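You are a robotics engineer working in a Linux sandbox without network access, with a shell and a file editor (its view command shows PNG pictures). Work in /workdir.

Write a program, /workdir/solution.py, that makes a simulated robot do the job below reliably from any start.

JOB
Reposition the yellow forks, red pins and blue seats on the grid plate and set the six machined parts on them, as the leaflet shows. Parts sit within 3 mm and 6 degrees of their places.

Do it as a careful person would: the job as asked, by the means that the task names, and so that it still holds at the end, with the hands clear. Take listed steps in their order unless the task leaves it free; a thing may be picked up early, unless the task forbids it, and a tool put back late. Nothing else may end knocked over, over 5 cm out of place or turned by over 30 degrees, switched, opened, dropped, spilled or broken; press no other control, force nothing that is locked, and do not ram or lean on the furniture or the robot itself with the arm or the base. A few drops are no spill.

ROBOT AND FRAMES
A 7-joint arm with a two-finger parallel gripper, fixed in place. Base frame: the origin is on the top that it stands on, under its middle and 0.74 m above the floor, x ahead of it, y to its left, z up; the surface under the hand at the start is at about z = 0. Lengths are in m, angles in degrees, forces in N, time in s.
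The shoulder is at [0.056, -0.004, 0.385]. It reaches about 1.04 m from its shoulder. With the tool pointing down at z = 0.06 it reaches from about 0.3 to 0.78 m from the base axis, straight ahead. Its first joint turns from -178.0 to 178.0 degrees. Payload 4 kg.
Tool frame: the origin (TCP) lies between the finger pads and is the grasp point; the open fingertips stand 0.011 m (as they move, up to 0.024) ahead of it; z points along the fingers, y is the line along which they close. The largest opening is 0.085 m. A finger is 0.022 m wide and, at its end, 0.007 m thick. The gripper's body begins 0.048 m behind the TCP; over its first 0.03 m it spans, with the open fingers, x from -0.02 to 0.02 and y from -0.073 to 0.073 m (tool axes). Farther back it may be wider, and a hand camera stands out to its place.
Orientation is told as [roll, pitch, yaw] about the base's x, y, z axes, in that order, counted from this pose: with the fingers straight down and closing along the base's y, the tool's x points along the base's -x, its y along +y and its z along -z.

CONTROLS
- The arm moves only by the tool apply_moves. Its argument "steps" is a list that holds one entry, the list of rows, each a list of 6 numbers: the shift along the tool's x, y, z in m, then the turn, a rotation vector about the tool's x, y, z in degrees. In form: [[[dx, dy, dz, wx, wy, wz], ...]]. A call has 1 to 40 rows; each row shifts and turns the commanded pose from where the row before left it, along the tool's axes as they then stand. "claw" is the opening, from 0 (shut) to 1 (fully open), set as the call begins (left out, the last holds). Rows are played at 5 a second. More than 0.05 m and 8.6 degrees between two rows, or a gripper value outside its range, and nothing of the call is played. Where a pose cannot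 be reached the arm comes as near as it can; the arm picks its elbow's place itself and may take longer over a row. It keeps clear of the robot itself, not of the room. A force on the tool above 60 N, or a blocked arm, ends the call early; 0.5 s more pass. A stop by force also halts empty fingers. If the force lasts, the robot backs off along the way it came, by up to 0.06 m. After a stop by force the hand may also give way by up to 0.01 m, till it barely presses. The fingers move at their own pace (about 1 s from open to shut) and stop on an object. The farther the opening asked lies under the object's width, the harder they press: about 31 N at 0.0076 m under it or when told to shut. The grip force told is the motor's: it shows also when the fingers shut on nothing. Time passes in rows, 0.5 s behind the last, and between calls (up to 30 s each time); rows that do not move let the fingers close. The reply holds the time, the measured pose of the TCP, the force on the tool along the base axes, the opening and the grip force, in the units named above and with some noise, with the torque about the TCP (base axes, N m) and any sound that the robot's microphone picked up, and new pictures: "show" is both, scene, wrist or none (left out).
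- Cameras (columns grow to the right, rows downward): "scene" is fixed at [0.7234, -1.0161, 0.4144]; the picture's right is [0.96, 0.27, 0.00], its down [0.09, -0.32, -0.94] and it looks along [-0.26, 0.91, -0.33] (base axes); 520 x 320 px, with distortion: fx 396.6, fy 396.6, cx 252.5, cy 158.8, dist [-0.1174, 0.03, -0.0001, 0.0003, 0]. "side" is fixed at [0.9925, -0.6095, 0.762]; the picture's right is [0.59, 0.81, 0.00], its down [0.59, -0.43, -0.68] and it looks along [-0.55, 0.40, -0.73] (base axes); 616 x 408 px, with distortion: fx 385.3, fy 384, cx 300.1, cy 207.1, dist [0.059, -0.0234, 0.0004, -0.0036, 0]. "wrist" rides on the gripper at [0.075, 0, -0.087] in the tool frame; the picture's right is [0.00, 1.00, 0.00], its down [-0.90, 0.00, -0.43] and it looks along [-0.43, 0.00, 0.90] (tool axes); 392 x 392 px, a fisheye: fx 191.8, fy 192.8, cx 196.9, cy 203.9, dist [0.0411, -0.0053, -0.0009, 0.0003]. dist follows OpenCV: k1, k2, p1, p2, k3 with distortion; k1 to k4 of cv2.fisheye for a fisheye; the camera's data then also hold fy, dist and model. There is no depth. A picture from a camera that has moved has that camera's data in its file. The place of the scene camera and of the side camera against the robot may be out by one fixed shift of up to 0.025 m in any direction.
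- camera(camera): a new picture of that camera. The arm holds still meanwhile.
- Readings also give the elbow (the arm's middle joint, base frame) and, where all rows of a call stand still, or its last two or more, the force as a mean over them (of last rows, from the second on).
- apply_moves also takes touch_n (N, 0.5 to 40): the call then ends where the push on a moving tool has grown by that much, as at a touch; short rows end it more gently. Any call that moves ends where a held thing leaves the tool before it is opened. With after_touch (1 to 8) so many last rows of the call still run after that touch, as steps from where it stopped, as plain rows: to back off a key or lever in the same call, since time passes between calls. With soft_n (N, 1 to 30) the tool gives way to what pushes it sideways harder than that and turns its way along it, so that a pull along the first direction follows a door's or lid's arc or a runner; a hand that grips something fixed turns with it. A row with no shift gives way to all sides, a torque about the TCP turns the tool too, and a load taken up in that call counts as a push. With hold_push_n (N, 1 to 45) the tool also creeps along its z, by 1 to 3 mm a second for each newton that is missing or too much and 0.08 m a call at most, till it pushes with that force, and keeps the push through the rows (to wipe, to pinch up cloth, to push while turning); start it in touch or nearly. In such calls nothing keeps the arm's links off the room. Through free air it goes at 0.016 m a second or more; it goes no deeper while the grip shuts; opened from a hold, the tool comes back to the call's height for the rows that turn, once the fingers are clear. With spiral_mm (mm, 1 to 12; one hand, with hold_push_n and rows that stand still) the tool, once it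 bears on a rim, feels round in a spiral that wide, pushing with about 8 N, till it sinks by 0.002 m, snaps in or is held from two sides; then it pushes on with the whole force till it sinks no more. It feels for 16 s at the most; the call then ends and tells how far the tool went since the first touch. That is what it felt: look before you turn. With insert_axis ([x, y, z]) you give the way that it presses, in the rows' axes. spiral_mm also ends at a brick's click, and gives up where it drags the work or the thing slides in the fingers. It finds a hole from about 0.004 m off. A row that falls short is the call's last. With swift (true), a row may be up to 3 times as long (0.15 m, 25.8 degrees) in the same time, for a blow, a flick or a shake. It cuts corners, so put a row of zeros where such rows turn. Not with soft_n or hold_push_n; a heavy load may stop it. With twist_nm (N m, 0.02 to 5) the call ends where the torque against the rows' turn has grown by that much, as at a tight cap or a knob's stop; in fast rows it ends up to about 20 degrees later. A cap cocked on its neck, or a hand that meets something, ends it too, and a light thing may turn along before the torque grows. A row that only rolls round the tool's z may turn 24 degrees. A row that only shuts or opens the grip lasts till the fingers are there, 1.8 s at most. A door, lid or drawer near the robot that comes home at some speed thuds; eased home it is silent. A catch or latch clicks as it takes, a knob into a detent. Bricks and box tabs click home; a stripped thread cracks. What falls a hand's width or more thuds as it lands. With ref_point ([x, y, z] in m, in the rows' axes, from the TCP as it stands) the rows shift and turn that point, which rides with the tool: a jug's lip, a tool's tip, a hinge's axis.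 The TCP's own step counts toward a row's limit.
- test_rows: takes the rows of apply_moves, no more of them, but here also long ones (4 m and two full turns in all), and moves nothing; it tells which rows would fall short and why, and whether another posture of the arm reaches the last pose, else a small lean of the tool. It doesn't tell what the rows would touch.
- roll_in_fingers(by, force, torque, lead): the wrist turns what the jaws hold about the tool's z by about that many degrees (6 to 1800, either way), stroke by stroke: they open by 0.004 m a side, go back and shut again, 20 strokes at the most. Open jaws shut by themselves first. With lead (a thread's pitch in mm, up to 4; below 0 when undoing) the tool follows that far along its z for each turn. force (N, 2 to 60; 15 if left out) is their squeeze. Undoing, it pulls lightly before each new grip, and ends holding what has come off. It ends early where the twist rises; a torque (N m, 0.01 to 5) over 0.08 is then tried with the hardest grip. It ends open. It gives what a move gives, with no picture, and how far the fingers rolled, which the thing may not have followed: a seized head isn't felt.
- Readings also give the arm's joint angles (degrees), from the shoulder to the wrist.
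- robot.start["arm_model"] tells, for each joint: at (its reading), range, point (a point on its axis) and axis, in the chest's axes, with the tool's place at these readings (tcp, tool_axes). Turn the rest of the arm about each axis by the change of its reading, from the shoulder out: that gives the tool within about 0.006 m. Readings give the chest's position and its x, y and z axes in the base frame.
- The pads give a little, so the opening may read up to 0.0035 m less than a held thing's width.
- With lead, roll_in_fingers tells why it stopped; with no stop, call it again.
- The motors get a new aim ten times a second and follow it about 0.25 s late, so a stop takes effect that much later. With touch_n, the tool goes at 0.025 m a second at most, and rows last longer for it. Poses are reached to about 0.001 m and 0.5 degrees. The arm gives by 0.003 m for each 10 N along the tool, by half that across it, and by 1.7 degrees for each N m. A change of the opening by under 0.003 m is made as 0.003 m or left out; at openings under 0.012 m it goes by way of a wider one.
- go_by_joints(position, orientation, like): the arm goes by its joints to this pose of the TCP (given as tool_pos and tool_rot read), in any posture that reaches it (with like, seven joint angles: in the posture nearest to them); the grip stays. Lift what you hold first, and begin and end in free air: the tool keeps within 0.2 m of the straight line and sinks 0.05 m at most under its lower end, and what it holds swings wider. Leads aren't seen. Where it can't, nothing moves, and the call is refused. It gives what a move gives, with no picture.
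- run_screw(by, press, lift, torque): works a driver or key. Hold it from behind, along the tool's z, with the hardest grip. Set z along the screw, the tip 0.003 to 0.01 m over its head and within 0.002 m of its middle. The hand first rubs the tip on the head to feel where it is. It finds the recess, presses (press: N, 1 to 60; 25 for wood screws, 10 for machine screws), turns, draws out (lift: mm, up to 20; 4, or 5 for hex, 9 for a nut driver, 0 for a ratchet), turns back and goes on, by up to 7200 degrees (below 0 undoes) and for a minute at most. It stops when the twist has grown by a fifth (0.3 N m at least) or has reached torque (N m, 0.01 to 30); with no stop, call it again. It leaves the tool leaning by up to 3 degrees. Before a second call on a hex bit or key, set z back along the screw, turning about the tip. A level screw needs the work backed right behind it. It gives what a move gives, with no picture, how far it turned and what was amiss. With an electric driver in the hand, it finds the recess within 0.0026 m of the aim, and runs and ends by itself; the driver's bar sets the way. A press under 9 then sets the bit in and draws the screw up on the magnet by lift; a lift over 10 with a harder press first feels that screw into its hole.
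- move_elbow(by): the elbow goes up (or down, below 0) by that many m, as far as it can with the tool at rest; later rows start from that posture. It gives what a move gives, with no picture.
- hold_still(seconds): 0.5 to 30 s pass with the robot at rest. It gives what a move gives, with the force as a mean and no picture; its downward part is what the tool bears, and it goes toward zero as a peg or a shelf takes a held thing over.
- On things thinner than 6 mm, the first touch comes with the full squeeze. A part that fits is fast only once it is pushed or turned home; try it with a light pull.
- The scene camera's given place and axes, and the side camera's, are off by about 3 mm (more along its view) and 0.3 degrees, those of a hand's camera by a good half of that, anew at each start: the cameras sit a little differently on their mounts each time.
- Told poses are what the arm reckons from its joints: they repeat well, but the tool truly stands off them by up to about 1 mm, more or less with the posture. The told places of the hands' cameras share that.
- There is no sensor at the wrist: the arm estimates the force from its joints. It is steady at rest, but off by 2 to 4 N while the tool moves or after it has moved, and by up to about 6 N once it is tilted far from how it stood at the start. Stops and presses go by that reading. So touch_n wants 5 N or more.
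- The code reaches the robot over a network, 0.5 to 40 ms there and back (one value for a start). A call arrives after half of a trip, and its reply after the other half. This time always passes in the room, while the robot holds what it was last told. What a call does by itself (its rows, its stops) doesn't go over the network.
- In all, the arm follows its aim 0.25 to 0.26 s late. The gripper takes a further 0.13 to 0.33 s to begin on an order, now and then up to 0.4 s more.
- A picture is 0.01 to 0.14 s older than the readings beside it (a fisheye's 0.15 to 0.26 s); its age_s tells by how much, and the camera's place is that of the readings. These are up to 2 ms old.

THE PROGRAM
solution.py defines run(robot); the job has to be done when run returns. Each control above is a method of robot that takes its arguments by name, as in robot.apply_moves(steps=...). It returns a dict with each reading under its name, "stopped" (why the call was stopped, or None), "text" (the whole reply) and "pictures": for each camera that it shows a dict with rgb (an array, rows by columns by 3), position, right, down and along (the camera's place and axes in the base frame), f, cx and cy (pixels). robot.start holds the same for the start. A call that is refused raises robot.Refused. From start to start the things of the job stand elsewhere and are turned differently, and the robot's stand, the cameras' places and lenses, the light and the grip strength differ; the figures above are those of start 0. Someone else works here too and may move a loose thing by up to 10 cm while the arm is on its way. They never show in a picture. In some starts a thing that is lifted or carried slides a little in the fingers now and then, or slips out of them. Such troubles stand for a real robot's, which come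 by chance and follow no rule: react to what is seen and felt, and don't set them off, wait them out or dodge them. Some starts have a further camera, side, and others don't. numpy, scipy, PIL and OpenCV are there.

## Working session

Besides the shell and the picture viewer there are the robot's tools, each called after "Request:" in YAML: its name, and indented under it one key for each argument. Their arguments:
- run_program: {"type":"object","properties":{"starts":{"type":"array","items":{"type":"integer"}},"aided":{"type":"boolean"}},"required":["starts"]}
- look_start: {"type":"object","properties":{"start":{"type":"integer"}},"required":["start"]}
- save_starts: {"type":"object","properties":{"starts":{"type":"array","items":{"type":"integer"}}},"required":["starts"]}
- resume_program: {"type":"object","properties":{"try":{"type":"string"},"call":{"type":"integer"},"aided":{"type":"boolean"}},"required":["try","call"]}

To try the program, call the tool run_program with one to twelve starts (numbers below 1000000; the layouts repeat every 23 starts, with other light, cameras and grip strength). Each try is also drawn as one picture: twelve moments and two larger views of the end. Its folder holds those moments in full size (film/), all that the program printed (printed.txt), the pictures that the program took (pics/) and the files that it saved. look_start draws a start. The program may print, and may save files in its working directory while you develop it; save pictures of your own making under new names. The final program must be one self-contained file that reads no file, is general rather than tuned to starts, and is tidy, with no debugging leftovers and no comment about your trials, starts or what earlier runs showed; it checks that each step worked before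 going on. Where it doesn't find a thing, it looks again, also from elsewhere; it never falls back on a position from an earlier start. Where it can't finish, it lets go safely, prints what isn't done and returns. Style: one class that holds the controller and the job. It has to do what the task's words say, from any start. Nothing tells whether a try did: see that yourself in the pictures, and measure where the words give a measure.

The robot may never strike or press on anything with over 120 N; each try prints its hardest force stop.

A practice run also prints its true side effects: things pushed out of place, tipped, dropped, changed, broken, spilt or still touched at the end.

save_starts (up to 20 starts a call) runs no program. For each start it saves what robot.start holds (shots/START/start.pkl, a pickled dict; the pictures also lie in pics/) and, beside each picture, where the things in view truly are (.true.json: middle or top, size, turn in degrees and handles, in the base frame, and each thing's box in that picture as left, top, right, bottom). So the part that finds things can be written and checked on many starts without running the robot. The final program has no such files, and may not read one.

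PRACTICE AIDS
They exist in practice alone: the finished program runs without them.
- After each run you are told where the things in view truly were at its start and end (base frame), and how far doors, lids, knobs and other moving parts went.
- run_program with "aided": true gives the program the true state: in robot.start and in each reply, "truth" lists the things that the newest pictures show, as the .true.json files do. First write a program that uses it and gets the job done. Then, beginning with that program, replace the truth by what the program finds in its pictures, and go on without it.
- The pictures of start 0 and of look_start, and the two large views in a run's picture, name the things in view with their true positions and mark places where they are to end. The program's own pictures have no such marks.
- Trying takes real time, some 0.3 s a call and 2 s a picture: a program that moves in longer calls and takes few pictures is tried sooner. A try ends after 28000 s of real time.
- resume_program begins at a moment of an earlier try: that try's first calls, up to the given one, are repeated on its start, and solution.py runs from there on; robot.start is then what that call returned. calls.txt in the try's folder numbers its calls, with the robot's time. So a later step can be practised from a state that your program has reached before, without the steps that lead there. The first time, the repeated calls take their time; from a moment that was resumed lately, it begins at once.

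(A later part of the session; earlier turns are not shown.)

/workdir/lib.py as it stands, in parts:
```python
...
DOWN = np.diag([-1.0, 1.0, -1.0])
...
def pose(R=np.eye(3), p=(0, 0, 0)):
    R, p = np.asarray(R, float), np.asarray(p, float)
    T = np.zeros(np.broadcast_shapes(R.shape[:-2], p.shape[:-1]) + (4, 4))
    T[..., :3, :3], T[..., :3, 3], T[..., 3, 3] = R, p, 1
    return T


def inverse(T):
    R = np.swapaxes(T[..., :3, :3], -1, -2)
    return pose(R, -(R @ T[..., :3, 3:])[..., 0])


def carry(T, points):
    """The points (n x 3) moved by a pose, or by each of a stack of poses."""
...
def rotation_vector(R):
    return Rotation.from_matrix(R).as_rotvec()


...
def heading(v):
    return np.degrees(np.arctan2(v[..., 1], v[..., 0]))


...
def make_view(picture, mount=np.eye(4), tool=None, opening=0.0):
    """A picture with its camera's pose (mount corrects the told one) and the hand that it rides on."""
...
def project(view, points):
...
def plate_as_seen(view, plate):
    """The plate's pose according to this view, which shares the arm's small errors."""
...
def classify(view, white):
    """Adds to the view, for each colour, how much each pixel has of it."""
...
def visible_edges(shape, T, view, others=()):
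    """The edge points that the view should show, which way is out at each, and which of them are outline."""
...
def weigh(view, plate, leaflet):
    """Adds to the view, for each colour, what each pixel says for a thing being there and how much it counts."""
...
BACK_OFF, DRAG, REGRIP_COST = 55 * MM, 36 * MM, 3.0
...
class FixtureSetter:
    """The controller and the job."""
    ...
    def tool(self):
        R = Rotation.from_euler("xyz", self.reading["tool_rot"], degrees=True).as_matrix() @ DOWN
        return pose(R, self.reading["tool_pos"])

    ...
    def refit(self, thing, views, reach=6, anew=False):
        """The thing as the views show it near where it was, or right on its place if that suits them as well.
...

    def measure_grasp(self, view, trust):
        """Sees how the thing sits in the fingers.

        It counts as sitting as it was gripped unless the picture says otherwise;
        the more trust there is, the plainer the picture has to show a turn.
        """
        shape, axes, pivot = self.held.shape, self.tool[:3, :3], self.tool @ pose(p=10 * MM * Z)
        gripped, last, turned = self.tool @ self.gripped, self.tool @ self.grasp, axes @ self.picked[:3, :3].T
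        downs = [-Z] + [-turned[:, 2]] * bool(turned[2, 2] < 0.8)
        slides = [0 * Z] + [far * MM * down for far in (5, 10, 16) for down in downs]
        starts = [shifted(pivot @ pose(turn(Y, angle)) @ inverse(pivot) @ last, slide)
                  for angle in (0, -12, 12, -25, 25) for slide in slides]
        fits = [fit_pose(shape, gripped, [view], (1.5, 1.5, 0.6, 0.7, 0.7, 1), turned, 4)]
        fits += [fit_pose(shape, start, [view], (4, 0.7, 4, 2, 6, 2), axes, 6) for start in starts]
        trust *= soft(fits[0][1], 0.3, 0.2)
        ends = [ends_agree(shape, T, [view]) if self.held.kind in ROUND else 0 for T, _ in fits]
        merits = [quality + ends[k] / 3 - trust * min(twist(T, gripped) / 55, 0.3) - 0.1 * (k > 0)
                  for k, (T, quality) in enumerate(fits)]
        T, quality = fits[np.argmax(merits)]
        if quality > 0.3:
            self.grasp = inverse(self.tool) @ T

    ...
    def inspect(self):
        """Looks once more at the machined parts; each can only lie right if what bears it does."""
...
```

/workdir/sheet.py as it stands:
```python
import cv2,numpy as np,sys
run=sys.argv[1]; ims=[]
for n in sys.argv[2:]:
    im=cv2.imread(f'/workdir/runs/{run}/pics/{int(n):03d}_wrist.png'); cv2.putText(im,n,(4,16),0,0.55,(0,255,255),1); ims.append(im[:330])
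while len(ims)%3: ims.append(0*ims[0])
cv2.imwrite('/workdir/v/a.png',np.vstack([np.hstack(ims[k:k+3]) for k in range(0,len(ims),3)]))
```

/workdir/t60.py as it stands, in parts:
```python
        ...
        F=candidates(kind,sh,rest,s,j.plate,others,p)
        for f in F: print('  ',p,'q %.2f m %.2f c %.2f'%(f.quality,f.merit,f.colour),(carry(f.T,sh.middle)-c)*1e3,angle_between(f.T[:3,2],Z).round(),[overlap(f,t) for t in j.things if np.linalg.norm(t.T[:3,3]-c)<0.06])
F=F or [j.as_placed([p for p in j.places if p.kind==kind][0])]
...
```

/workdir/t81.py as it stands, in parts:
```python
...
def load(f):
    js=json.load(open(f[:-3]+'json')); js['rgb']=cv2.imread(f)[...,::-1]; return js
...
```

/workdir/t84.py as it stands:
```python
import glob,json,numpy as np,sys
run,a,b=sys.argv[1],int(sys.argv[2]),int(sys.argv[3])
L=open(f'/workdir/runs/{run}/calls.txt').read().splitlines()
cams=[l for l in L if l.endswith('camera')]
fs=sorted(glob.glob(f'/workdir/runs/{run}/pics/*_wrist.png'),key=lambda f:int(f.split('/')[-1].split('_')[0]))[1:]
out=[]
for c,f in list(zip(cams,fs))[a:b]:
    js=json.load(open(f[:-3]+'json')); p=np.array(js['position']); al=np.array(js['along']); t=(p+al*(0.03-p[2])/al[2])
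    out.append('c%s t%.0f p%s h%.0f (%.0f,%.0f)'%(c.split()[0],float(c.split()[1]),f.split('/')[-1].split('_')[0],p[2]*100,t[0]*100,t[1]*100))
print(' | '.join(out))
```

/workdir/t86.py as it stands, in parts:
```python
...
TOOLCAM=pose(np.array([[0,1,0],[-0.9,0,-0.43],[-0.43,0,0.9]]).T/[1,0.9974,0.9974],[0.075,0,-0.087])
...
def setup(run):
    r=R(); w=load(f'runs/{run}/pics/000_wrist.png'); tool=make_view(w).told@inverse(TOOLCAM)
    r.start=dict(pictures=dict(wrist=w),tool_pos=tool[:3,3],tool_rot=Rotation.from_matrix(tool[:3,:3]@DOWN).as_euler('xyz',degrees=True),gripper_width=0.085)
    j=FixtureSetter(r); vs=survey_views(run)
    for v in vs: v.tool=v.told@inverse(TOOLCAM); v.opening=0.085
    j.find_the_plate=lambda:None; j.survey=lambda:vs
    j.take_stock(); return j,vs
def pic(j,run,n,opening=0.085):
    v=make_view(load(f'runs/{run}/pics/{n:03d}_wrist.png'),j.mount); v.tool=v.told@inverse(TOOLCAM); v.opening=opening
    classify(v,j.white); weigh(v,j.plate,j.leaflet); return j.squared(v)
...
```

Request:
run_program:
  starts: [1059,413114,632880,738635,391060,126147,457877,513009,36127,113179,730730,966021]

```text
start 1059: the program ran to its end; ended at 4341 s after 1405 calls; force stops 0; side effects: none; picture: runs/045_start1059/film.png
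truly, at the start (base frame, m): yellow fork middle [0.3, -0.049, 0.045], turned 180.0 degrees; yellow fork middle [0.3, -0.109, 0.045], turned 180.0 degrees; red locating pin middle [0.706, -0.17, 0.024], turned 17.0 degrees; red locating pin middle [0.477, 0.065, 0.024], turned 94.0 degrees; red locating pin middle [0.384, 0.031, 0.024], turned 28.0 degrees; red locating pin middle [0.644, -0.323, 0.012], turned 0.0 degrees; blue seat middle [0.876, -0.087, 0.018], turned -148.0 degrees; blue seat middle [0.77, 0.085, 0.018], turned 151.0 degrees; blue seat middle [0.332, 0.154, 0.018], turned 172.0 degrees; brass shaft middle [0.769, -0.189, 0.012], turned -94.0 degrees; pillow block middle [0.882, -0.211, 0.022], turned 157.0 degrees; black tie bar middle [0.713, -0.077, 0.008], turned 94.0 degrees; brass bush middle [0.396, 0.105, 0.02], turned 91.0 degrees; steel bush middle [0.189, 0.115, 0.02], turned 44.0 degrees; nylon bush middle [0.21, -0.239, 0.02], turned 143.0 degrees
truly, at the end (base frame, m): yellow fork middle [0.626, -0.195, 0.045], turned 90.0 degrees; yellow fork middle [0.514, -0.195, 0.045], turned -90.0 degrees; red locating pin middle [0.51, -0.045, 0.031], turned 103.0 degrees; red locating pin middle [0.57, -0.045, 0.031], turned 120.0 degrees; red locating pin middle [0.63, -0.045, 0.031], turned 176.0 degrees; red locating pin middle [0.45, -0.105, 0.031], turned -86.0 degrees; blue seat middle [0.27, -0.225, 0.025], turned 91.0 degrees; blue seat middle [0.33, -0.166, 0.025], turned 57.0 degrees; blue seat middle [0.39, -0.225, 0.025], turned 63.0 degrees; brass shaft middle [0.571, -0.196, 0.066], turned 0.0 degrees; pillow block middle [0.6, -0.045, 0.058], turned -180.0 degrees; black tie bar middle [0.48, -0.074, 0.044], turned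 45.0 degrees; brass bush middle [0.39, -0.224, 0.052], turned 120.0 degrees; steel bush middle [0.33, -0.166, 0.052], turned -108.0 degrees; nylon bush middle [0.21, -0.239, 0.02], turned 143.0 degrees; leaflet middle [0.471, -0.452, 0.133], turned -177.0 degrees
Trying again: the pin slipped.
Stopping: a nylon bush is nowhere to be seen.
Not done: nylon bush at G4.

start 413114: the program ran to its end; ended at 733 s after 357 calls; force stops 0; side effects: none; picture: runs/045_start413114/film.png
truly, at the start (base frame, m): yellow fork middle [0.35, 0.251, 0.045], turned 180.0 degrees; yellow fork middle [0.35, 0.191, 0.045], turned 180.0 degrees; red locating pin middle [0.506, -0.001, 0.012], turned 178.0 degrees; red locating pin middle [0.543, 0.373, 0.024], turned -163.0 degrees; red locating pin middle [0.637, -0.007, 0.012], turned -180.0 degrees; red locating pin middle [0.269, 0.022, 0.024], turned 16.0 degrees; blue seat middle [0.453, -0.004, 0.019], turned 3.0 degrees; blue seat middle [0.735, -0.012, 0.018], turned -41.0 degrees; blue seat middle [0.301, 0.315, 0.018], turned -145.0 degrees; brass shaft middle [0.721, 0.317, 0.012], turned -175.0 degrees; pillow block middle [0.86, 0.103, 0.022], turned -15.0 degrees; black tie bar middle [0.772, 0.412, 0.008], turned -10.0 degrees; brass bush middle [0.382, 0.365, 0.02], turned 53.0 degrees; steel bush middle [0.253, 0.12, 0.02], turned 161.0 degrees; nylon bush middle [0.221, 0.329, 0.02], turned 145.0 degrees; leaflet middle [0.432, -0.123, 0.133], turned 178.0 degrees
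truly, at the end (base frame, m): yellow fork middle [0.564, 0.105, 0.045], turned -89.0 degrees; yellow fork middle [0.676, 0.105, 0.045], turned 90.0 degrees; red locating pin middle [0.56, 0.255, 0.031], turned 155.0 degrees; red locating pin middle [0.621, 0.255, 0.031], turned 149.0 degrees; red locating pin middle [0.5, 0.195, 0.031], turned -71.0 degrees; red locating pin middle [0.681, 0.255, 0.031], turned 169.0 degrees; blue seat middle [0.38, 0.135, 0.025], turned -98.0 degrees; blue seat middle [0.32, 0.075, 0.025], turned -171.0 degrees; blue seat middle [0.44, 0.075, 0.025], turned -171.0 degrees; brass shaft middle [0.621, 0.105, 0.066], turned -180.0 degrees; pillow block middle [0.651, 0.255, 0.058], turned 0.0 degrees; black tie bar middle [0.53, 0.226, 0.044], turned 45.0 degrees; brass bush middle [0.441, 0.075, 0.052], turned -174.0 degrees; steel bush middle [0.38, 0.136, 0.052], turned -125.0 degrees; nylon bush middle [0.32, 0.075, 0.052], turned 52.0 degrees; leaflet middle [0.432, -0.123, 0.133], turned 178.0 degrees
All is in place.

start 632880: the program ran to its end; ended at 887 s after 480 calls; force stops 0; side effects: none; picture: runs/045_start632880/film.png
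truly, at the start (base frame, m): yellow fork middle [0.19, 0.399, 0.018], turned 74.0 degrees; yellow fork middle [0.25, 0.241, 0.045], turned 180.0 degrees; red locating pin middle [0.332, 0.057, 0.024], turned 77.0 degrees; red locating pin middle [0.449, 0.046, 0.012], turned 5.0 degrees; red locating pin middle [0.472, 0.403, 0.012], turned 6.0 degrees; red locating pin middle [0.168, 0.317, 0.024], turned -26.0 degrees; blue seat middle [0.383, 0.367, 0.018], turned 126.0 degrees; blue seat middle [0.778, 0.379, 0.018], turned 88.0 degrees; blue seat middle [0.266, 0.047, 0.019], turned 3.0 degrees; brass shaft middle [0.66, 0.411, 0.012], turned 38.0 degrees; pillow block middle [0.522, 0.472, 0.022], turned -111.0 degrees; black tie bar middle [0.692, 0.163, 0.008], turned 141.0 degrees; brass bush middle [0.258, 0.509, 0.02], turned 74.0 degrees; steel bush middle [0.314, 0.373, 0.02], turned 140.0 degrees; nylon bush middle [0.124, 0.423, 0.02], turned -112.0 degrees
truly, at the end (base frame, m): yellow fork middle [0.464, 0.155, 0.045], turned -90.0 degrees; yellow fork middle [0.576, 0.155, 0.045], turned 91.0 degrees; red locating pin middle [0.58, 0.305, 0.031], turned -163.0 degrees; red locating pin middle [0.52, 0.305, 0.031], turned 34.0 degrees; red locating pin middle [0.4, 0.245, 0.031], turned 161.0 degrees; red locating pin middle [0.46, 0.305, 0.031], turned 115.0 degrees; blue seat middle [0.22, 0.125, 0.025], turned -85.0 degrees; blue seat middle [0.34, 0.125, 0.025], turned -142.0 degrees; blue seat middle [0.28, 0.185, 0.025], turned -109.0 degrees; brass shaft middle [0.52, 0.155, 0.066], turned 0.0 degrees; pillow block middle [0.551, 0.305, 0.058], turned 180.0 degrees; black tie bar middle [0.43, 0.275, 0.044], turned 45.0 degrees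; brass bush middle [0.34, 0.126, 0.052], turned -27.0 degrees; steel bush middle [0.28, 0.185, 0.052], turned 63.0 degrees; nylon bush middle [0.221, 0.125, 0.052], turned -145.0 degrees; leaflet middle [0.366, -0.076, 0.133], turned 178.0 degrees
Trying again: the pin slipped.
Trying again: the pillow block slipped.
Trying again: the brass bush slipped.
All is in place.

start 738635: the program ran to its end; ended at 595 s after 314 calls; force stops 0; side effects: none; picture: runs/045_start738635/film.png
truly, at the start (base frame, m): yellow fork middle [0.458, 0.32, 0.041], turned 138.0 degrees; yellow fork middle [0.315, 0.317, 0.041], turned 148.0 degrees; red locating pin middle [0.693, 0.221, 0.024], turned 169.0 degrees; red locating pin middle [0.651, 0.012, 0.024], turned 11.0 degrees; red locating pin middle [0.145, 0.4, 0.024], turned 164.0 degrees; red locating pin middle [0.688, 0.274, 0.024], turned -161.0 degrees; blue seat middle [0.705, 0.099, 0.018], turned -20.0 degrees; blue seat middle [0.57, 0.195, 0.025], turned -180.0 degrees; blue seat middle [0.278, -0.001, 0.019], turned -180.0 degrees; brass shaft middle [0.78, 0.108, 0.012], turned 112.0 degrees; pillow block middle [0.766, 0.252, 0.022], turned -108.0 degrees; black tie bar middle [0.672, 0.403, 0.008], turned -111.0 degrees; brass bush middle [0.097, 0.319, 0.02], turned 86.0 degrees; steel bush middle [0.332, 0.398, 0.02], turned 86.0 degrees; nylon bush middle [0.393, -0.004, 0.02], turned -55.0 degrees; leaflet middle [0.423, -0.151, 0.133], turned 180.0 degrees
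truly, at the end (base frame, m): yellow fork middle [0.626, 0.105, 0.045], turned 90.0 degrees; yellow fork middle [0.514, 0.105, 0.045], turned -90.0 degrees; red locating pin middle [0.51, 0.255, 0.031], turned 157.0 degrees; red locating pin middle [0.57, 0.255, 0.031], turned -51.0 degrees; red locating pin middle [0.45, 0.195, 0.031], turned -167.0 degrees; red locating pin middle [0.63, 0.255, 0.031], turned -163.0 degrees; blue seat middle [0.27, 0.075, 0.025], turned -95.0 degrees; blue seat middle [0.39, 0.075, 0.025], turned -128.0 degrees; blue seat middle [0.33, 0.135, 0.025], turned -19.0 degrees; brass shaft middle [0.571, 0.106, 0.066], turned 0.0 degrees; pillow block middle [0.6, 0.256, 0.058], turned -180.0 degrees; black tie bar middle [0.48, 0.225, 0.044], turned 45.0 degrees; brass bush middle [0.39, 0.075, 0.052], turned 40.0 degrees; steel bush middle [0.33, 0.135, 0.052], turned 87.0 degrees; nylon bush middle [0.27, 0.074, 0.052], turned -114.0 degrees; leaflet middle [0.423, -0.151, 0.133], turned 180.0 degrees
All is in place.

start 391060: the program ran to its end; ended at 621 s after 337 calls; force stops 0; side effects: none; picture: runs/045_start391060/film.png
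truly, at the start (base frame, m): yellow fork middle [0.3, 0.301, 0.045], turned 180.0 degrees; yellow fork middle [0.3, 0.241, 0.045], turned 180.0 degrees; red locating pin middle [0.644, 0.045, 0.024], turned 18.0 degrees; red locating pin middle [0.45, 0.185, 0.031], turned 180.0 degrees; red locating pin middle [0.465, 0.39, 0.024], turned -93.0 degrees; red locating pin middle [0.091, 0.347, 0.024], turned 95.0 degrees; blue seat middle [0.584, 0.374, 0.019], turned 4.0 degrees; blue seat middle [0.728, 0.122, 0.018], turned -93.0 degrees; blue seat middle [0.406, 0.396, 0.018], turned -11.0 degrees; brass shaft middle [0.712, 0.286, 0.012], turned 100.0 degrees; pillow block middle [0.905, 0.307, 0.022], turned 157.0 degrees; black tie bar middle [0.886, 0.101, 0.008], turned -161.0 degrees; brass bush middle [0.208, 0.286, 0.02], turned 47.0 degrees; steel bush middle [0.143, 0.208, 0.02], turned 141.0 degrees; nylon bush middle [0.321, 0.428, 0.02], turned -99.0 degrees
truly, at the end (base frame, m): yellow fork middle [0.514, 0.155, 0.045], turned -90.0 degrees; yellow fork middle [0.626, 0.155, 0.045], turned 90.0 degrees; red locating pin middle [0.51, 0.305, 0.031], turned -53.0 degrees; red locating pin middle [0.63, 0.305, 0.031], turned -88.0 degrees; red locating pin middle [0.45, 0.245, 0.031], turned -110.0 degrees; red locating pin middle [0.571, 0.305, 0.031], turned 83.0 degrees; blue seat middle [0.39, 0.125, 0.025], turned 162.0 degrees; blue seat middle [0.33, 0.185, 0.025], turned -142.0 degrees; blue seat middle [0.27, 0.124, 0.025], turned -55.0 degrees; brass shaft middle [0.57, 0.155, 0.066], turned 0.0 degrees; pillow block middle [0.601, 0.306, 0.058], turned 180.0 degrees; black tie bar middle [0.481, 0.275, 0.044], turned -135.0 degrees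; brass bush middle [0.39, 0.126, 0.052], turned 127.0 degrees; steel bush middle [0.329, 0.185, 0.052], turned 95.0 degrees; nylon bush middle [0.27, 0.124, 0.052], turned -82.0 degrees; leaflet middle [0.358, -0.098, 0.133], turned 176.0 degrees
Trying again: the pin slipped.
All is in place.

start 126147: the program ran to its end; ended at 724 s after 391 calls; force stops 0; side effects: none; picture: runs/045_start126147/film.png
truly, at the start (base frame, m): yellow fork middle [0.2, 0.251, 0.045], turned 180.0 degrees; yellow fork middle [0.291, 0.411, 0.018], turned 34.0 degrees; red locating pin middle [0.177, 0.309, 0.024], turned 56.0 degrees; red locating pin middle [0.593, 0.267, 0.024], turned -45.0 degrees; red locating pin middle [0.23, 0.135, 0.031], turned -9.0 degrees; red locating pin middle [0.449, 0.306, 0.024], turned -3.0 degrees; blue seat middle [0.641, 0.168, 0.018], turned -1.0 degrees; blue seat middle [0.415, 0.004, 0.019], turned 177.0 degrees; blue seat middle [0.492, 0.017, 0.018], turned -109.0 degrees; brass shaft middle [0.737, 0.259, 0.012], turned -14.0 degrees; pillow block middle [0.649, -0.038, 0.022], turned -70.0 degrees; black tie bar middle [0.655, 0.103, 0.008], turned -169.0 degrees; brass bush middle [0.11, 0.398, 0.02], turned 145.0 degrees; steel bush middle [-0.063, 0.338, 0.02], turned -90.0 degrees; nylon bush middle [-0.005, 0.267, 0.02], turned 90.0 degrees
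truly, at the end (base frame, m): yellow fork middle [0.414, 0.105, 0.045], turned -90.0 degrees; yellow fork middle [0.526, 0.105, 0.045], turned 90.0 degrees; red locating pin middle [0.47, 0.255, 0.031], turned 100.0 degrees; red locating pin middle [0.351, 0.195, 0.031], turned -166.0 degrees; red locating pin middle [0.53, 0.255, 0.031], turned 52.0 degrees; red locating pin middle [0.41, 0.255, 0.031], turned -62.0 degrees; blue seat middle [0.17, 0.075, 0.025], turned -101.0 degrees; blue seat middle [0.29, 0.075, 0.025], turned 162.0 degrees; blue seat middle [0.23, 0.135, 0.025], turned -110.0 degrees; brass shaft middle [0.471, 0.105, 0.066], turned 0.0 degrees; pillow block middle [0.5, 0.256, 0.058], turned 0.0 degrees; black tie bar middle [0.381, 0.225, 0.044], turned -135.0 degrees; brass bush middle [0.291, 0.075, 0.052], turned 28.0 degrees; steel bush middle [0.231, 0.135, 0.052], turned -60.0 degrees; nylon bush middle [0.171, 0.074, 0.052], turned 7.0 degrees; leaflet middle [0.345, -0.127, 0.133], turned -179.0 degrees
Trying again: the tie bar slipped.
Trying again: the tie bar slipped.
Trying again: the shaft slipped.
All is in place.

start 457877: the program ran to its end; ended at 4253 s after 1619 calls; force stops 0; side effects: none; picture: runs/045_start457877/film.png
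truly, at the start (base frame, m): yellow fork middle [0.35, 0.201, 0.045], turned 180.0 degrees; yellow fork middle [0.35, 0.141, 0.045], turned 180.0 degrees; red locating pin middle [0.36, -0.023, 0.024], turned 123.0 degrees; red locating pin middle [0.5, 0.085, 0.031], turned 180.0 degrees; red locating pin middle [0.337, 0.265, 0.024], turned -61.0 degrees; red locating pin middle [0.299, -0.073, 0.012], turned -173.0 degrees; blue seat middle [0.741, 0.071, 0.018], turned 22.0 degrees; blue seat middle [0.588, 0.279, 0.019], turned 180.0 degrees; blue seat middle [0.499, 0.296, 0.018], turned 15.0 degrees; brass shaft middle [0.823, 0.051, 0.012], turned 95.0 degrees; pillow block middle [0.722, 0.357, 0.022], turned 29.0 degrees; black tie bar middle [0.779, 0.172, 0.008], turned -42.0 degrees; brass bush middle [0.421, 0.364, 0.02], turned 42.0 degrees; steel bush middle [0.231, 0.19, 0.02], turned -102.0 degrees; nylon bush middle [0.42, 0.275, 0.02], turned -66.0 degrees
truly, at the end (base frame, m): 
Trying again: the pillow block did not go onto its place.
Trying again: the pillow block did not go onto its place.
Trying again: the pillow block did not go onto its place.
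Trying again: the pillow block did not go onto its place.
Trying again: the grip on the pillow block failed.
Trying again: the grip on the pillow block failed.
Trying again: the grip on the pillow block failed.
Stopping: a pillow block is nowhere to be seen.
Not done: pillow block at A1-B1.

start 513009: the program ran to its end; ended at 784 s after 405 calls; force stops 0; side effects: none; picture: runs/045_start513009/film.png
truly, at the start (base frame, m): yellow fork middle [0.661, 0.143, 0.029], turned 0.0 degrees; yellow fork middle [0.578, 0.116, 0.018], turned -77.0 degrees; red locating pin middle [0.537, 0.472, 0.012], turned 0.0 degrees; red locating pin middle [0.446, 0.07, 0.024], turned -55.0 degrees; red locating pin middle [0.429, 0.137, 0.024], turned 126.0 degrees; red locating pin middle [0.243, 0.292, 0.012], turned 100.0 degrees; blue seat middle [0.335, 0.445, 0.019], turned 174.0 degrees; blue seat middle [0.221, 0.472, 0.018], turned -50.0 degrees; blue seat middle [0.672, 0.436, 0.018], turned -160.0 degrees; brass shaft middle [0.068, 0.281, 0.012], turned -48.0 degrees; pillow block middle [0.323, 0.007, 0.022], turned -6.0 degrees; black tie bar middle [0.196, 0.275, 0.008], turned -113.0 degrees; brass bush middle [0.786, 0.195, 0.02], turned 29.0 degrees; steel bush middle [0.83, 0.31, 0.02], turned -6.0 degrees; nylon bush middle [0.793, 0.027, 0.02], turned -114.0 degrees
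truly, at the end (base frame, m): yellow fork middle [0.436, 0.345, 0.045], turned 90.0 degrees; yellow fork middle [0.324, 0.345, 0.045], turned -90.0 degrees; red locating pin middle [0.499, 0.256, 0.031], turned -57.0 degrees; red locating pin middle [0.38, 0.195, 0.031], turned -25.0 degrees; red locating pin middle [0.44, 0.196, 0.031], turned 65.0 degrees; red locating pin middle [0.32, 0.195, 0.031], turned 171.0 degrees; blue seat middle [0.68, 0.375, 0.025], turned 138.0 degrees; blue seat middle [0.62, 0.315, 0.025], turned 131.0 degrees; blue seat middle [0.56, 0.375, 0.025], turned -42.0 degrees; brass shaft middle [0.38, 0.345, 0.066], turned -180.0 degrees; pillow block middle [0.351, 0.195, 0.058], turned 0.0 degrees; black tie bar middle [0.47, 0.226, 0.044], turned -135.0 degrees; brass bush middle [0.56, 0.375, 0.052], turned 2.0 degrees; steel bush middle [0.62, 0.316, 0.052], turned -36.0 degrees; nylon bush middle [0.68, 0.376, 0.052], turned -99.0 degrees; leaflet middle [0.59, 0.589, 0.133], turned -5.0 degrees
Trying again: the pillow block slipped.
Trying again: the shaft slipped.
All is in place.

start 36127: the program ran to its end; ended at 788 s after 400 calls; force stops 0; side effects: none; picture: runs/045_start36127/film.png
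truly, at the start (base frame, m): yellow fork middle [0.661, 0.143, 0.029], turned 0.0 degrees; yellow fork middle [0.578, 0.116, 0.018], turned -77.0 degrees; red locating pin middle [0.537, 0.472, 0.012], turned 0.0 degrees; red locating pin middle [0.446, 0.07, 0.024], turned -55.0 degrees; red locating pin middle [0.429, 0.137, 0.024], turned 126.0 degrees; red locating pin middle [0.243, 0.292, 0.012], turned 100.0 degrees; blue seat middle [0.335, 0.445, 0.019], turned 174.0 degrees; blue seat middle [0.221, 0.472, 0.018], turned -50.0 degrees; blue seat middle [0.672, 0.436, 0.018], turned -160.0 degrees; brass shaft middle [0.068, 0.281, 0.012], turned -48.0 degrees; pillow block middle [0.323, 0.007, 0.022], turned -6.0 degrees; black tie bar middle [0.196, 0.275, 0.008], turned -113.0 degrees; brass bush middle [0.786, 0.195, 0.02], turned 29.0 degrees; steel bush middle [0.83, 0.31, 0.02], turned -6.0 degrees; nylon bush middle [0.793, 0.027, 0.02], turned -114.0 degrees
truly, at the end (base frame, m): yellow fork middle [0.436, 0.345, 0.045], turned 90.0 degrees; yellow fork middle [0.324, 0.345, 0.045], turned -90.0 degrees; red locating pin middle [0.5, 0.256, 0.031], turned -56.0 degrees; red locating pin middle [0.44, 0.195, 0.031], turned -38.0 degrees; red locating pin middle [0.38, 0.196, 0.031], turned -167.0 degrees; red locating pin middle [0.32, 0.196, 0.031], turned 169.0 degrees; blue seat middle [0.68, 0.376, 0.025], turned 139.0 degrees; blue seat middle [0.62, 0.316, 0.025], turned 131.0 degrees; blue seat middle [0.56, 0.375, 0.025], turned -42.0 degrees; brass shaft middle [0.381, 0.345, 0.066], turned 180.0 degrees; pillow block middle [0.35, 0.196, 0.058], turned 0.0 degrees; black tie bar middle [0.471, 0.226, 0.044], turned -135.0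 degrees; brass bush middle [0.56, 0.375, 0.052], turned 3.0 degrees; steel bush middle [0.62, 0.316, 0.052], turned -37.0 degrees; nylon bush middle [0.681, 0.376, 0.052], turned -99.0 degrees; leaflet middle [0.59, 0.589, 0.133], turned -5.0 degrees
All is in place.

start 113179: the program ran to its end; ended at 581 s after 313 calls; force stops 0; side effects: none; picture: runs/045_start113179/film.png
truly, at the start (base frame, m): yellow fork middle [0.606, 0.032, 0.018], turned -143.0 degrees; yellow fork middle [0.7, 0.209, 0.045], turned 0.0 degrees; red locating pin middle [0.294, 0.058, 0.024], turned 33.0 degrees; red locating pin middle [0.313, 0.14, 0.024], turned -72.0 degrees; red locating pin middle [0.625, -0.06, 0.012], turned 168.0 degrees; red locating pin middle [0.884, 0.214, 0.024], turned 17.0 degrees; blue seat middle [0.42, 0.083, 0.018], turned 60.0 degrees; blue seat middle [0.37, 0.401, 0.019], turned 178.0 degrees; blue seat middle [0.291, 0.255, 0.019], turned 91.0 degrees; brass shaft middle [0.093, 0.331, 0.012], turned 91.0 degrees; pillow block middle [0.406, 0.013, 0.022], turned 16.0 degrees; black tie bar middle [0.218, 0.294, 0.008], turned 120.0 degrees; brass bush middle [0.784, 0.202, 0.02], turned 135.0 degrees; steel bush middle [0.744, -0.039, 0.02], turned 135.0 degrees; nylon bush middle [0.753, 0.096, 0.02], turned -167.0 degrees; leaflet middle [0.664, 0.476, 0.133], turned 2.0 degrees
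truly, at the end (base frame, m): yellow fork middle [0.374, 0.296, 0.045], turned -90.0 degrees; yellow fork middle [0.486, 0.295, 0.045], turned 90.0 degrees; red locating pin middle [0.37, 0.145, 0.031], turned 2.0 degrees; red locating pin middle [0.43, 0.145, 0.031], turned -70.0 degrees; red locating pin middle [0.55, 0.206, 0.031], turned -25.0 degrees; red locating pin middle [0.49, 0.146, 0.031], turned -14.0 degrees; blue seat middle [0.61, 0.325, 0.025], turned 164.0 degrees; blue seat middle [0.73, 0.326, 0.025], turned 99.0 degrees; blue seat middle [0.67, 0.266, 0.025], turned 26.0 degrees; brass shaft middle [0.43, 0.296, 0.066], turned 0.0 degrees; pillow block middle [0.4, 0.146, 0.058], turned 0.0 degrees; black tie bar middle [0.52, 0.176, 0.044], turned 45.0 degrees; brass bush middle [0.611, 0.325, 0.052], turned 136.0 degrees; steel bush middle [0.67, 0.265, 0.052], turned 135.0 degrees; nylon bush middle [0.73, 0.326, 0.052], turned -165.0 degrees; leaflet middle [0.664, 0.476, 0.133], turned 2.0 degrees
All is in place.

start 730730: the program ran to its end; ended at 794 s after 420 calls; force stops 0; side effects: none; picture: runs/045_start730730/film.png
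truly, at the start (base frame, m): yellow fork middle [0.448, 0.479, 0.018], turned -37.0 degrees; yellow fork middle [0.074, 0.362, 0.018], turned 13.0 degrees; red locating pin middle [0.602, 0.057, 0.024], turned -172.0 degrees; red locating pin middle [0.604, 0.414, 0.024], turned -174.0 degrees; red locating pin middle [0.528, 0.04, 0.012], turned -4.0 degrees; red locating pin middle [0.224, 0.365, 0.024], turned -99.0 degrees; blue seat middle [0.745, 0.259, 0.018], turned 74.0 degrees; blue seat middle [0.282, 0.363, 0.018], turned -176.0 degrees; blue seat middle [0.602, 0.386, 0.019], turned -177.0 degrees; brass shaft middle [0.698, 0.117, 0.012], turned -118.0 degrees; pillow block middle [0.853, 0.173, 0.022], turned -17.0 degrees; black tie bar middle [0.779, 0.339, 0.008], turned 12.0 degrees; brass bush middle [0.507, 0.391, 0.02], turned -5.0 degrees; steel bush middle [0.164, 0.088, 0.02], turned 144.0 degrees; nylon bush middle [0.304, 0.046, 0.02], turned 148.0 degrees
truly, at the end (base frame, m): yellow fork middle [0.514, 0.155, 0.045], turned -90.0 degrees; yellow fork middle [0.626, 0.155, 0.045], turned 90.0 degrees; red locating pin middle [0.51, 0.305, 0.031], turned 128.0 degrees; red locating pin middle [0.63, 0.305, 0.031], turned -84.0 degrees; red locating pin middle [0.451, 0.245, 0.031], turned -145.0 degrees; red locating pin middle [0.57, 0.305, 0.031], turned 80.0 degrees; blue seat middle [0.27, 0.125, 0.025], turned 1.0 degrees; blue seat middle [0.391, 0.125, 0.025], turned 124.0 degrees; blue seat middle [0.33, 0.185, 0.025], turned -51.0 degrees; brass shaft middle [0.57, 0.155, 0.066], turned -180.0 degrees; pillow block middle [0.6, 0.305, 0.058], turned 0.0 degrees; black tie bar middle [0.481, 0.276, 0.044], turned 45.0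 degrees; brass bush middle [0.391, 0.126, 0.052], turned 40.0 degrees; steel bush middle [0.33, 0.185, 0.052], turned -95.0 degrees; nylon bush middle [0.27, 0.125, 0.052], turned -135.0 degrees; leaflet middle [0.58, -0.087, 0.133], turned 177.0 degrees
Trying again: the pin slipped.
Trying again: the seat slipped.
All is in place.

start 966021: the program ran to its end; ended at 774 s after 382 calls; force stops 0; side effects: none; picture: runs/045_start966021/film.png
truly, at the start (base frame, m): yellow fork middle [0.399, 0.363, 0.011], turned 174.0 degrees; yellow fork middle [0.35, 0.191, 0.045], turned 180.0 degrees; red locating pin middle [0.732, 0.072, 0.024], turned -100.0 degrees; red locating pin middle [0.261, 0.25, 0.024], turned -155.0 degrees; red locating pin middle [0.633, 0.332, 0.024], turned -128.0 degrees; red locating pin middle [0.695, -0.019, 0.012], turned 10.0 degrees; blue seat middle [0.76, 0.168, 0.019], turned -84.0 degrees; blue seat middle [0.953, 0.261, 0.018], turned 89.0 degrees; blue seat middle [0.55, 0.327, 0.019], turned 0.0 degrees; brass shaft middle [0.903, 0.012, 0.012], turned 54.0 degrees; pillow block middle [0.859, 0.313, 0.022], turned 111.0 degrees; black tie bar middle [0.772, -0.033, 0.008], turned 11.0 degrees; brass bush middle [0.266, 0.126, 0.02], turned -106.0 degrees; steel bush middle [0.547, 0.015, 0.02], turned 59.0 degrees; nylon bush middle [0.322, 0.398, 0.02], turned 69.0 degrees; leaflet middle [0.467, -0.148, 0.133], turned 175.0 degrees
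truly, at the end (base frame, m): yellow fork middle [0.676, 0.105, 0.045], turned 90.0 degrees; yellow fork middle [0.564, 0.104, 0.045], turned -90.0 degrees; red locating pin middle [0.68, 0.255, 0.031], turned -103.0 degrees; red locating pin middle [0.62, 0.255, 0.031], turned 11.0 degrees; red locating pin middle [0.561, 0.255, 0.031], turned -128.0 degrees; red locating pin middle [0.5, 0.195, 0.031], turned 64.0 degrees; blue seat middle [0.44, 0.075, 0.025], turned 76.0 degrees; blue seat middle [0.38, 0.135, 0.025], turned -163.0 degrees; blue seat middle [0.32, 0.075, 0.025], turned -108.0 degrees; brass shaft middle [0.62, 0.104, 0.066], turned -180.0 degrees; pillow block middle [0.65, 0.256, 0.058], turned -180.0 degrees; black tie bar middle [0.531, 0.225, 0.044], turned -135.0 degrees; brass bush middle [0.44, 0.076, 0.052], turned -58.0 degrees; steel bush middle [0.381, 0.135, 0.052], turned 179.0 degrees; nylon bush middle [0.32, 0.076, 0.052], turned 69.0 degrees; leaflet middle [0.467, -0.148, 0.133], turned 175.0 degrees
Trying again: the seat slipped.
Trying again: the tie bar slipped.
All is in place.
```

```bash
cd /workdir; python3 t84.py 045_start457877 26 70; grep hold_still runs/045_start457877/calls.txt | tr '\n' ';'
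```

```text
c142 t292 p169 h16 (50,15) | c148 t299 p176 h18 (49,14) | c152 t308 p180 h11 (59,31) | c164 t331 p195 h18 (44,-3) | c170 t339 p201 h18 (44,2) | c175 t352 p207 h16 (74,7) | c183 t369 p216 h14 (38,9) | c189 t376 p222 h16 (38,8) | c191 t381 p224 h16 (50,30) | c199 t393 p233 h14 (32,3) | c205 t401 p239 h16 (32,3) | c207 t407 p241 h18 (73,36) | c213 t417 p248 h20 (65,20) | c218 t440 p254 h19 (65,21) | c220 t443 p256 h20 (65,20) | c225 t467 p262 h19 (65,20) | c227 t470 p264 h18 (65,21) | c232 t494 p270 h18 (64,21) | c234 t498 p272 h17 (64,20) | c247 t535 p286 h15 (33,36) | c249 t538 p288 h16 (33,35) | c257 t549 p297 h18 (64,20) | c262 t573 p302 h18 (65,20) | c264 t576 p304 h16 (64,20) | c268 t588 p309 h16 (66,20) | c273 t612 p315 h16 (66,21) | c275 t614 p317 h18 (65,20) | c282 t634 p324 h19 (66,21) | c286 t640 p328 h26 (69,15) | c290 t653 p333 h22 (73,16) | c294 t668 p337 h29 (57,15) | c298 t686 p342 h29 (60,31) | c302 t707 p346 h20 (54,19) | c304 t710 p348 h26 (52,18) | c308 t715 p352 h22 (50,27) | c312 t726 p357 h21 (64,21) | c324 t745 p369 h15 (27,38) | c328 t754 p373 h19 (59,22) | c340 t773 p386 h17 (58,36) | c344 t779 p390 h17 (56,38) | c354 t798 p402 h10 (63,20) | c360 t806 p409 h11 (63,20) | c364 t815 p413 h16 (27,38) | c372 t827 p421 h18 (64,21)
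238 520.5 s hold_still;399 940.4 s hold_still;445 1087.7 s hold_still;517 1286.5 s hold_still;
```

View /workdir/runs/045_start457877/film.png

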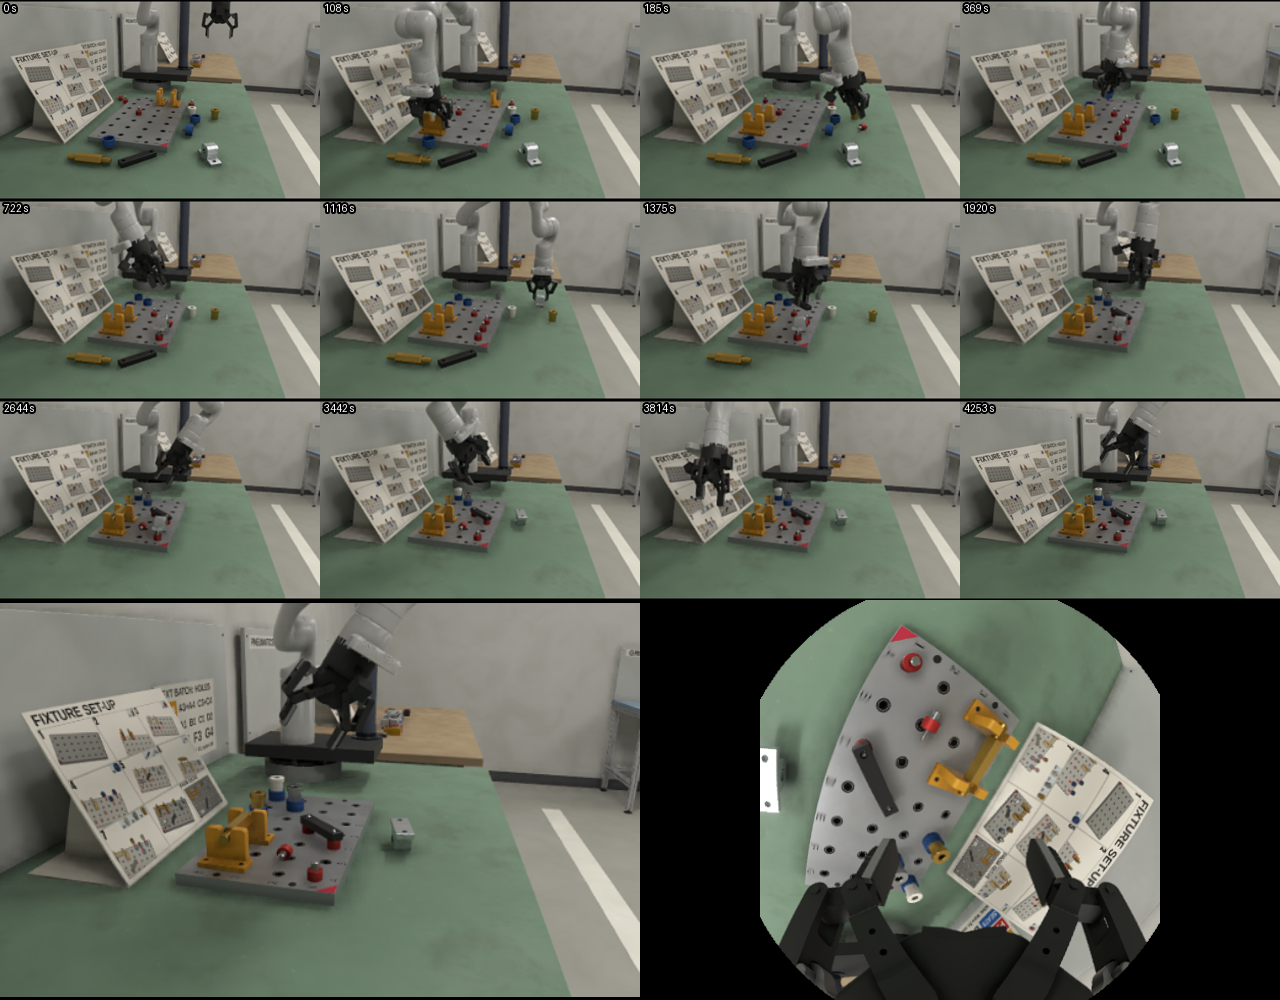

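```bash
cd /workdir && rm -f v/a.png; python3 sheet.py 045_start457877 241 248 254 264 297 324
```

```text
(no output)
```

View /workdir/v/a.png

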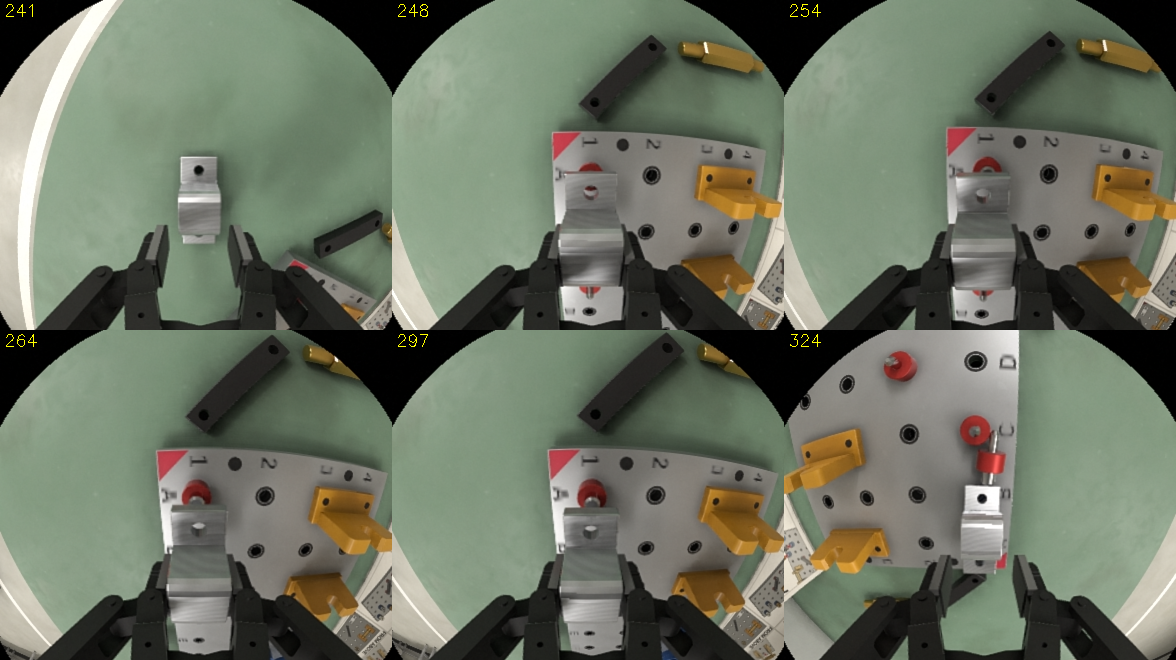

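```bash
cd /workdir && export OMP_NUM_THREADS=1 OPENBLAS_NUM_THREADS=1 && cat > t88.py <<'E'
from t86 import *
np.set_printoptions(precision=1,suppress=True)
run='045_start457877'; j,vs=setup(run)
def at(v):
    j.reading=dict(j.reading,tool_pos=v.tool[:3,3],tool_rot=Rotation.from_matrix(v.tool[:3,:3]@DOWN).as_euler('xyz',degrees=True))
def raw(n,w):
    v=make_view(load(f'runs/{run}/pics/{n:03d}_wrist.png'),j.mount); v.tool=v.told@inverse(TOOLCAM); v.opening=w
    classify(v,j.white); weigh(v,j.plate,j.leaflet); return v
t=[t for t in j.things if t.kind=='pillow block'][0]
v=raw(241,0.055); f=j.refit(t,[v],anew=True); print('hover',f.quality,carry(f.T,t.shape.middle)*1e3,heading(f.T[:3,0]))
pick=v.tool@pose(p=BACK_OFF*Z); g=inverse(pick)@f.T; print('gripped',g[:3,3]*1e3); g[1,3]=0
j.held=t; j.picked=pick; j.grasp=j.gripped=g
src=inspect.getsource(FixtureSetter.measure_grasp).replace("        T, quality = fits[np.argmax(merits)]","        T, quality = fits[np.argmax(merits)]; SHOW(self,fits,merits)")
import textwrap
def SHOW(s,fits,merits):
    m=s.held.shape.middle
    for k in [0]+[k for k in np.argsort(merits)[::-1][:4] if k]:
        G=inverse(s.tool)@fits[k][0]
        print('   ',k,'q %.2f m %.2f'%(fits[k][1],merits[k]),(carry(G,m)-carry(s.gripped,m))*1e3,np.degrees(rotation_vector(G[:3,:3]@s.gripped[:3,:3].T)))
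ns=dict(vars(lib),SHOW=SHOW); exec(textwrap.dedent(src),ns)
ims=[]
for n,trust in ((248,1),(254,1/3),(256,1/3),(262,1/9),(264,1/9)):
    v=raw(n,0.032); at(v); print(n,'tool',v.tool[:3,3]*1e3,'plate off',(plate_as_seen(v,j.plate)-j.plate)[:3,3]*1e3)
    ns['measure_grasp'](j,v,trust)
    if n in(248,254,264):
        im=cv2.resize(v.rgb[140:310,130:270,::-1],None,fx=3,fy=3,interpolation=cv2.INTER_CUBIC)
        for G,c in ((j.gripped,(0,255,0)),(j.grasp,(0,0,255))):
            T=v.tool@G; keep=visible_edges(t.shape,T,v)[0]
            for p in project(v,carry(T,t.shape.edges[keep,0])): cv2.circle(im,tuple(np.round((p-[130,140]+0.5)*3-0.5).astype(int)),1,c,-1)
        ims.append(im)
cv2.imwrite('v/a.png',np.hstack(ims))
E
rm -f v/a.png; python3 t88.py
```

```text
hover 0.7041293092190052 [721.8 356.1  21.8] 28.89197114533213
gripped [-0.4  0.9 26.3]
248 tool [644.  204.3 101.8] plate off [-0.2 -0.4  0. ]
    0 q 0.59 m 0.57 [ 1.2  0.2 -0.1] [-0.7 -0.8  0.7]
    8 q 0.60 m 0.50 [0.6 0.4 2.6] [-0.2 -0.7  0.1]
    3 q 0.62 m 0.50 [0.8 0.2 0.4] [-0.8  0.8  0.7]
    4 q 0.59 m 0.49 [0.5 0.4 2.6] [-0.2 -0.5  0.1]
254 tool [640.4 206.5  95.3] plate off [-0.1 -0.2  0.4]
    0 q 0.45 m 0.45 [-1.5  0.4 -0. ] [ 0.4 -0.1 -0.2]
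    2 q 0.55 m 0.43 [-1.4  0.3  2.3] [ 0.5  4.4 -0. ]
    11 q 0.55 m 0.42 [-1.6  0.4  2.5] [ 0.6  5.2 -0. ]
    9 q 0.53 m 0.39 [-1.4  0.4  0.2] [-0.2  7.8  0.5]
256 tool [646.4 204.8 101.9] plate off [-0.1 -0.3  0.2]
    0 q 0.50 m 0.50 [-0.4  0.3  0.8] [0.1 0.5 0.3]
    3 q 0.64 m 0.52 [-1.4  0.4  2.3] [ 0.3  4.9 -0. ]
    4 q 0.65 m 0.52 [-1.5  0.4  2.4] [ 0.3  5.  -0. ]
    9 q 0.56 m 0.42 [-1.3  0.3  0. ] [0.1 7.  0.4]
262 tool [645.3 205.5  98.3] plate off [-0.3  0.3 -0.1]
    0 q 0.35 m 0.35 [-1.3  0.6 -0.5] [ 0.1  0.6 -0.3]
    9 q 0.62 m 0.50 [-3.3  0.4 -0.3] [-0.2 12.1  0.3]
    1 q 0.61 m 0.49 [-3.2  0.4 -0.3] [-0.2 10.8  0.2]
    17 q 0.60 m 0.48 [-3.4  0.4 -0.1] [-0.2 13.5  0.4]
    18 q 0.60 m 0.48 [-3.5  0.4  0. ] [-0.2 13.5  0.4]
264 tool [650.8 204.5  99.5] plate off [ 0.1 -0.3  0.3]
    0 q 0.40 m 0.40 [-2.6  0.6 -0.2] [ 0.4  0.3 -0.9]
    1 q 0.65 m 0.52 [-3.6  0.5  1.1] [-0.3 11.8 -0.2]
    2 q 0.64 m 0.52 [-3.6  0.5  1.2] [-0.3 11.8 -0.2]
    6 q 0.63 m 0.51 [-3.5  0.5  1. ] [-0.2 10.7 -0.1]
    5 q 0.63 m 0.51 [-3.5  0.5  1. ] [-0.2 10.6 -0.1]
```

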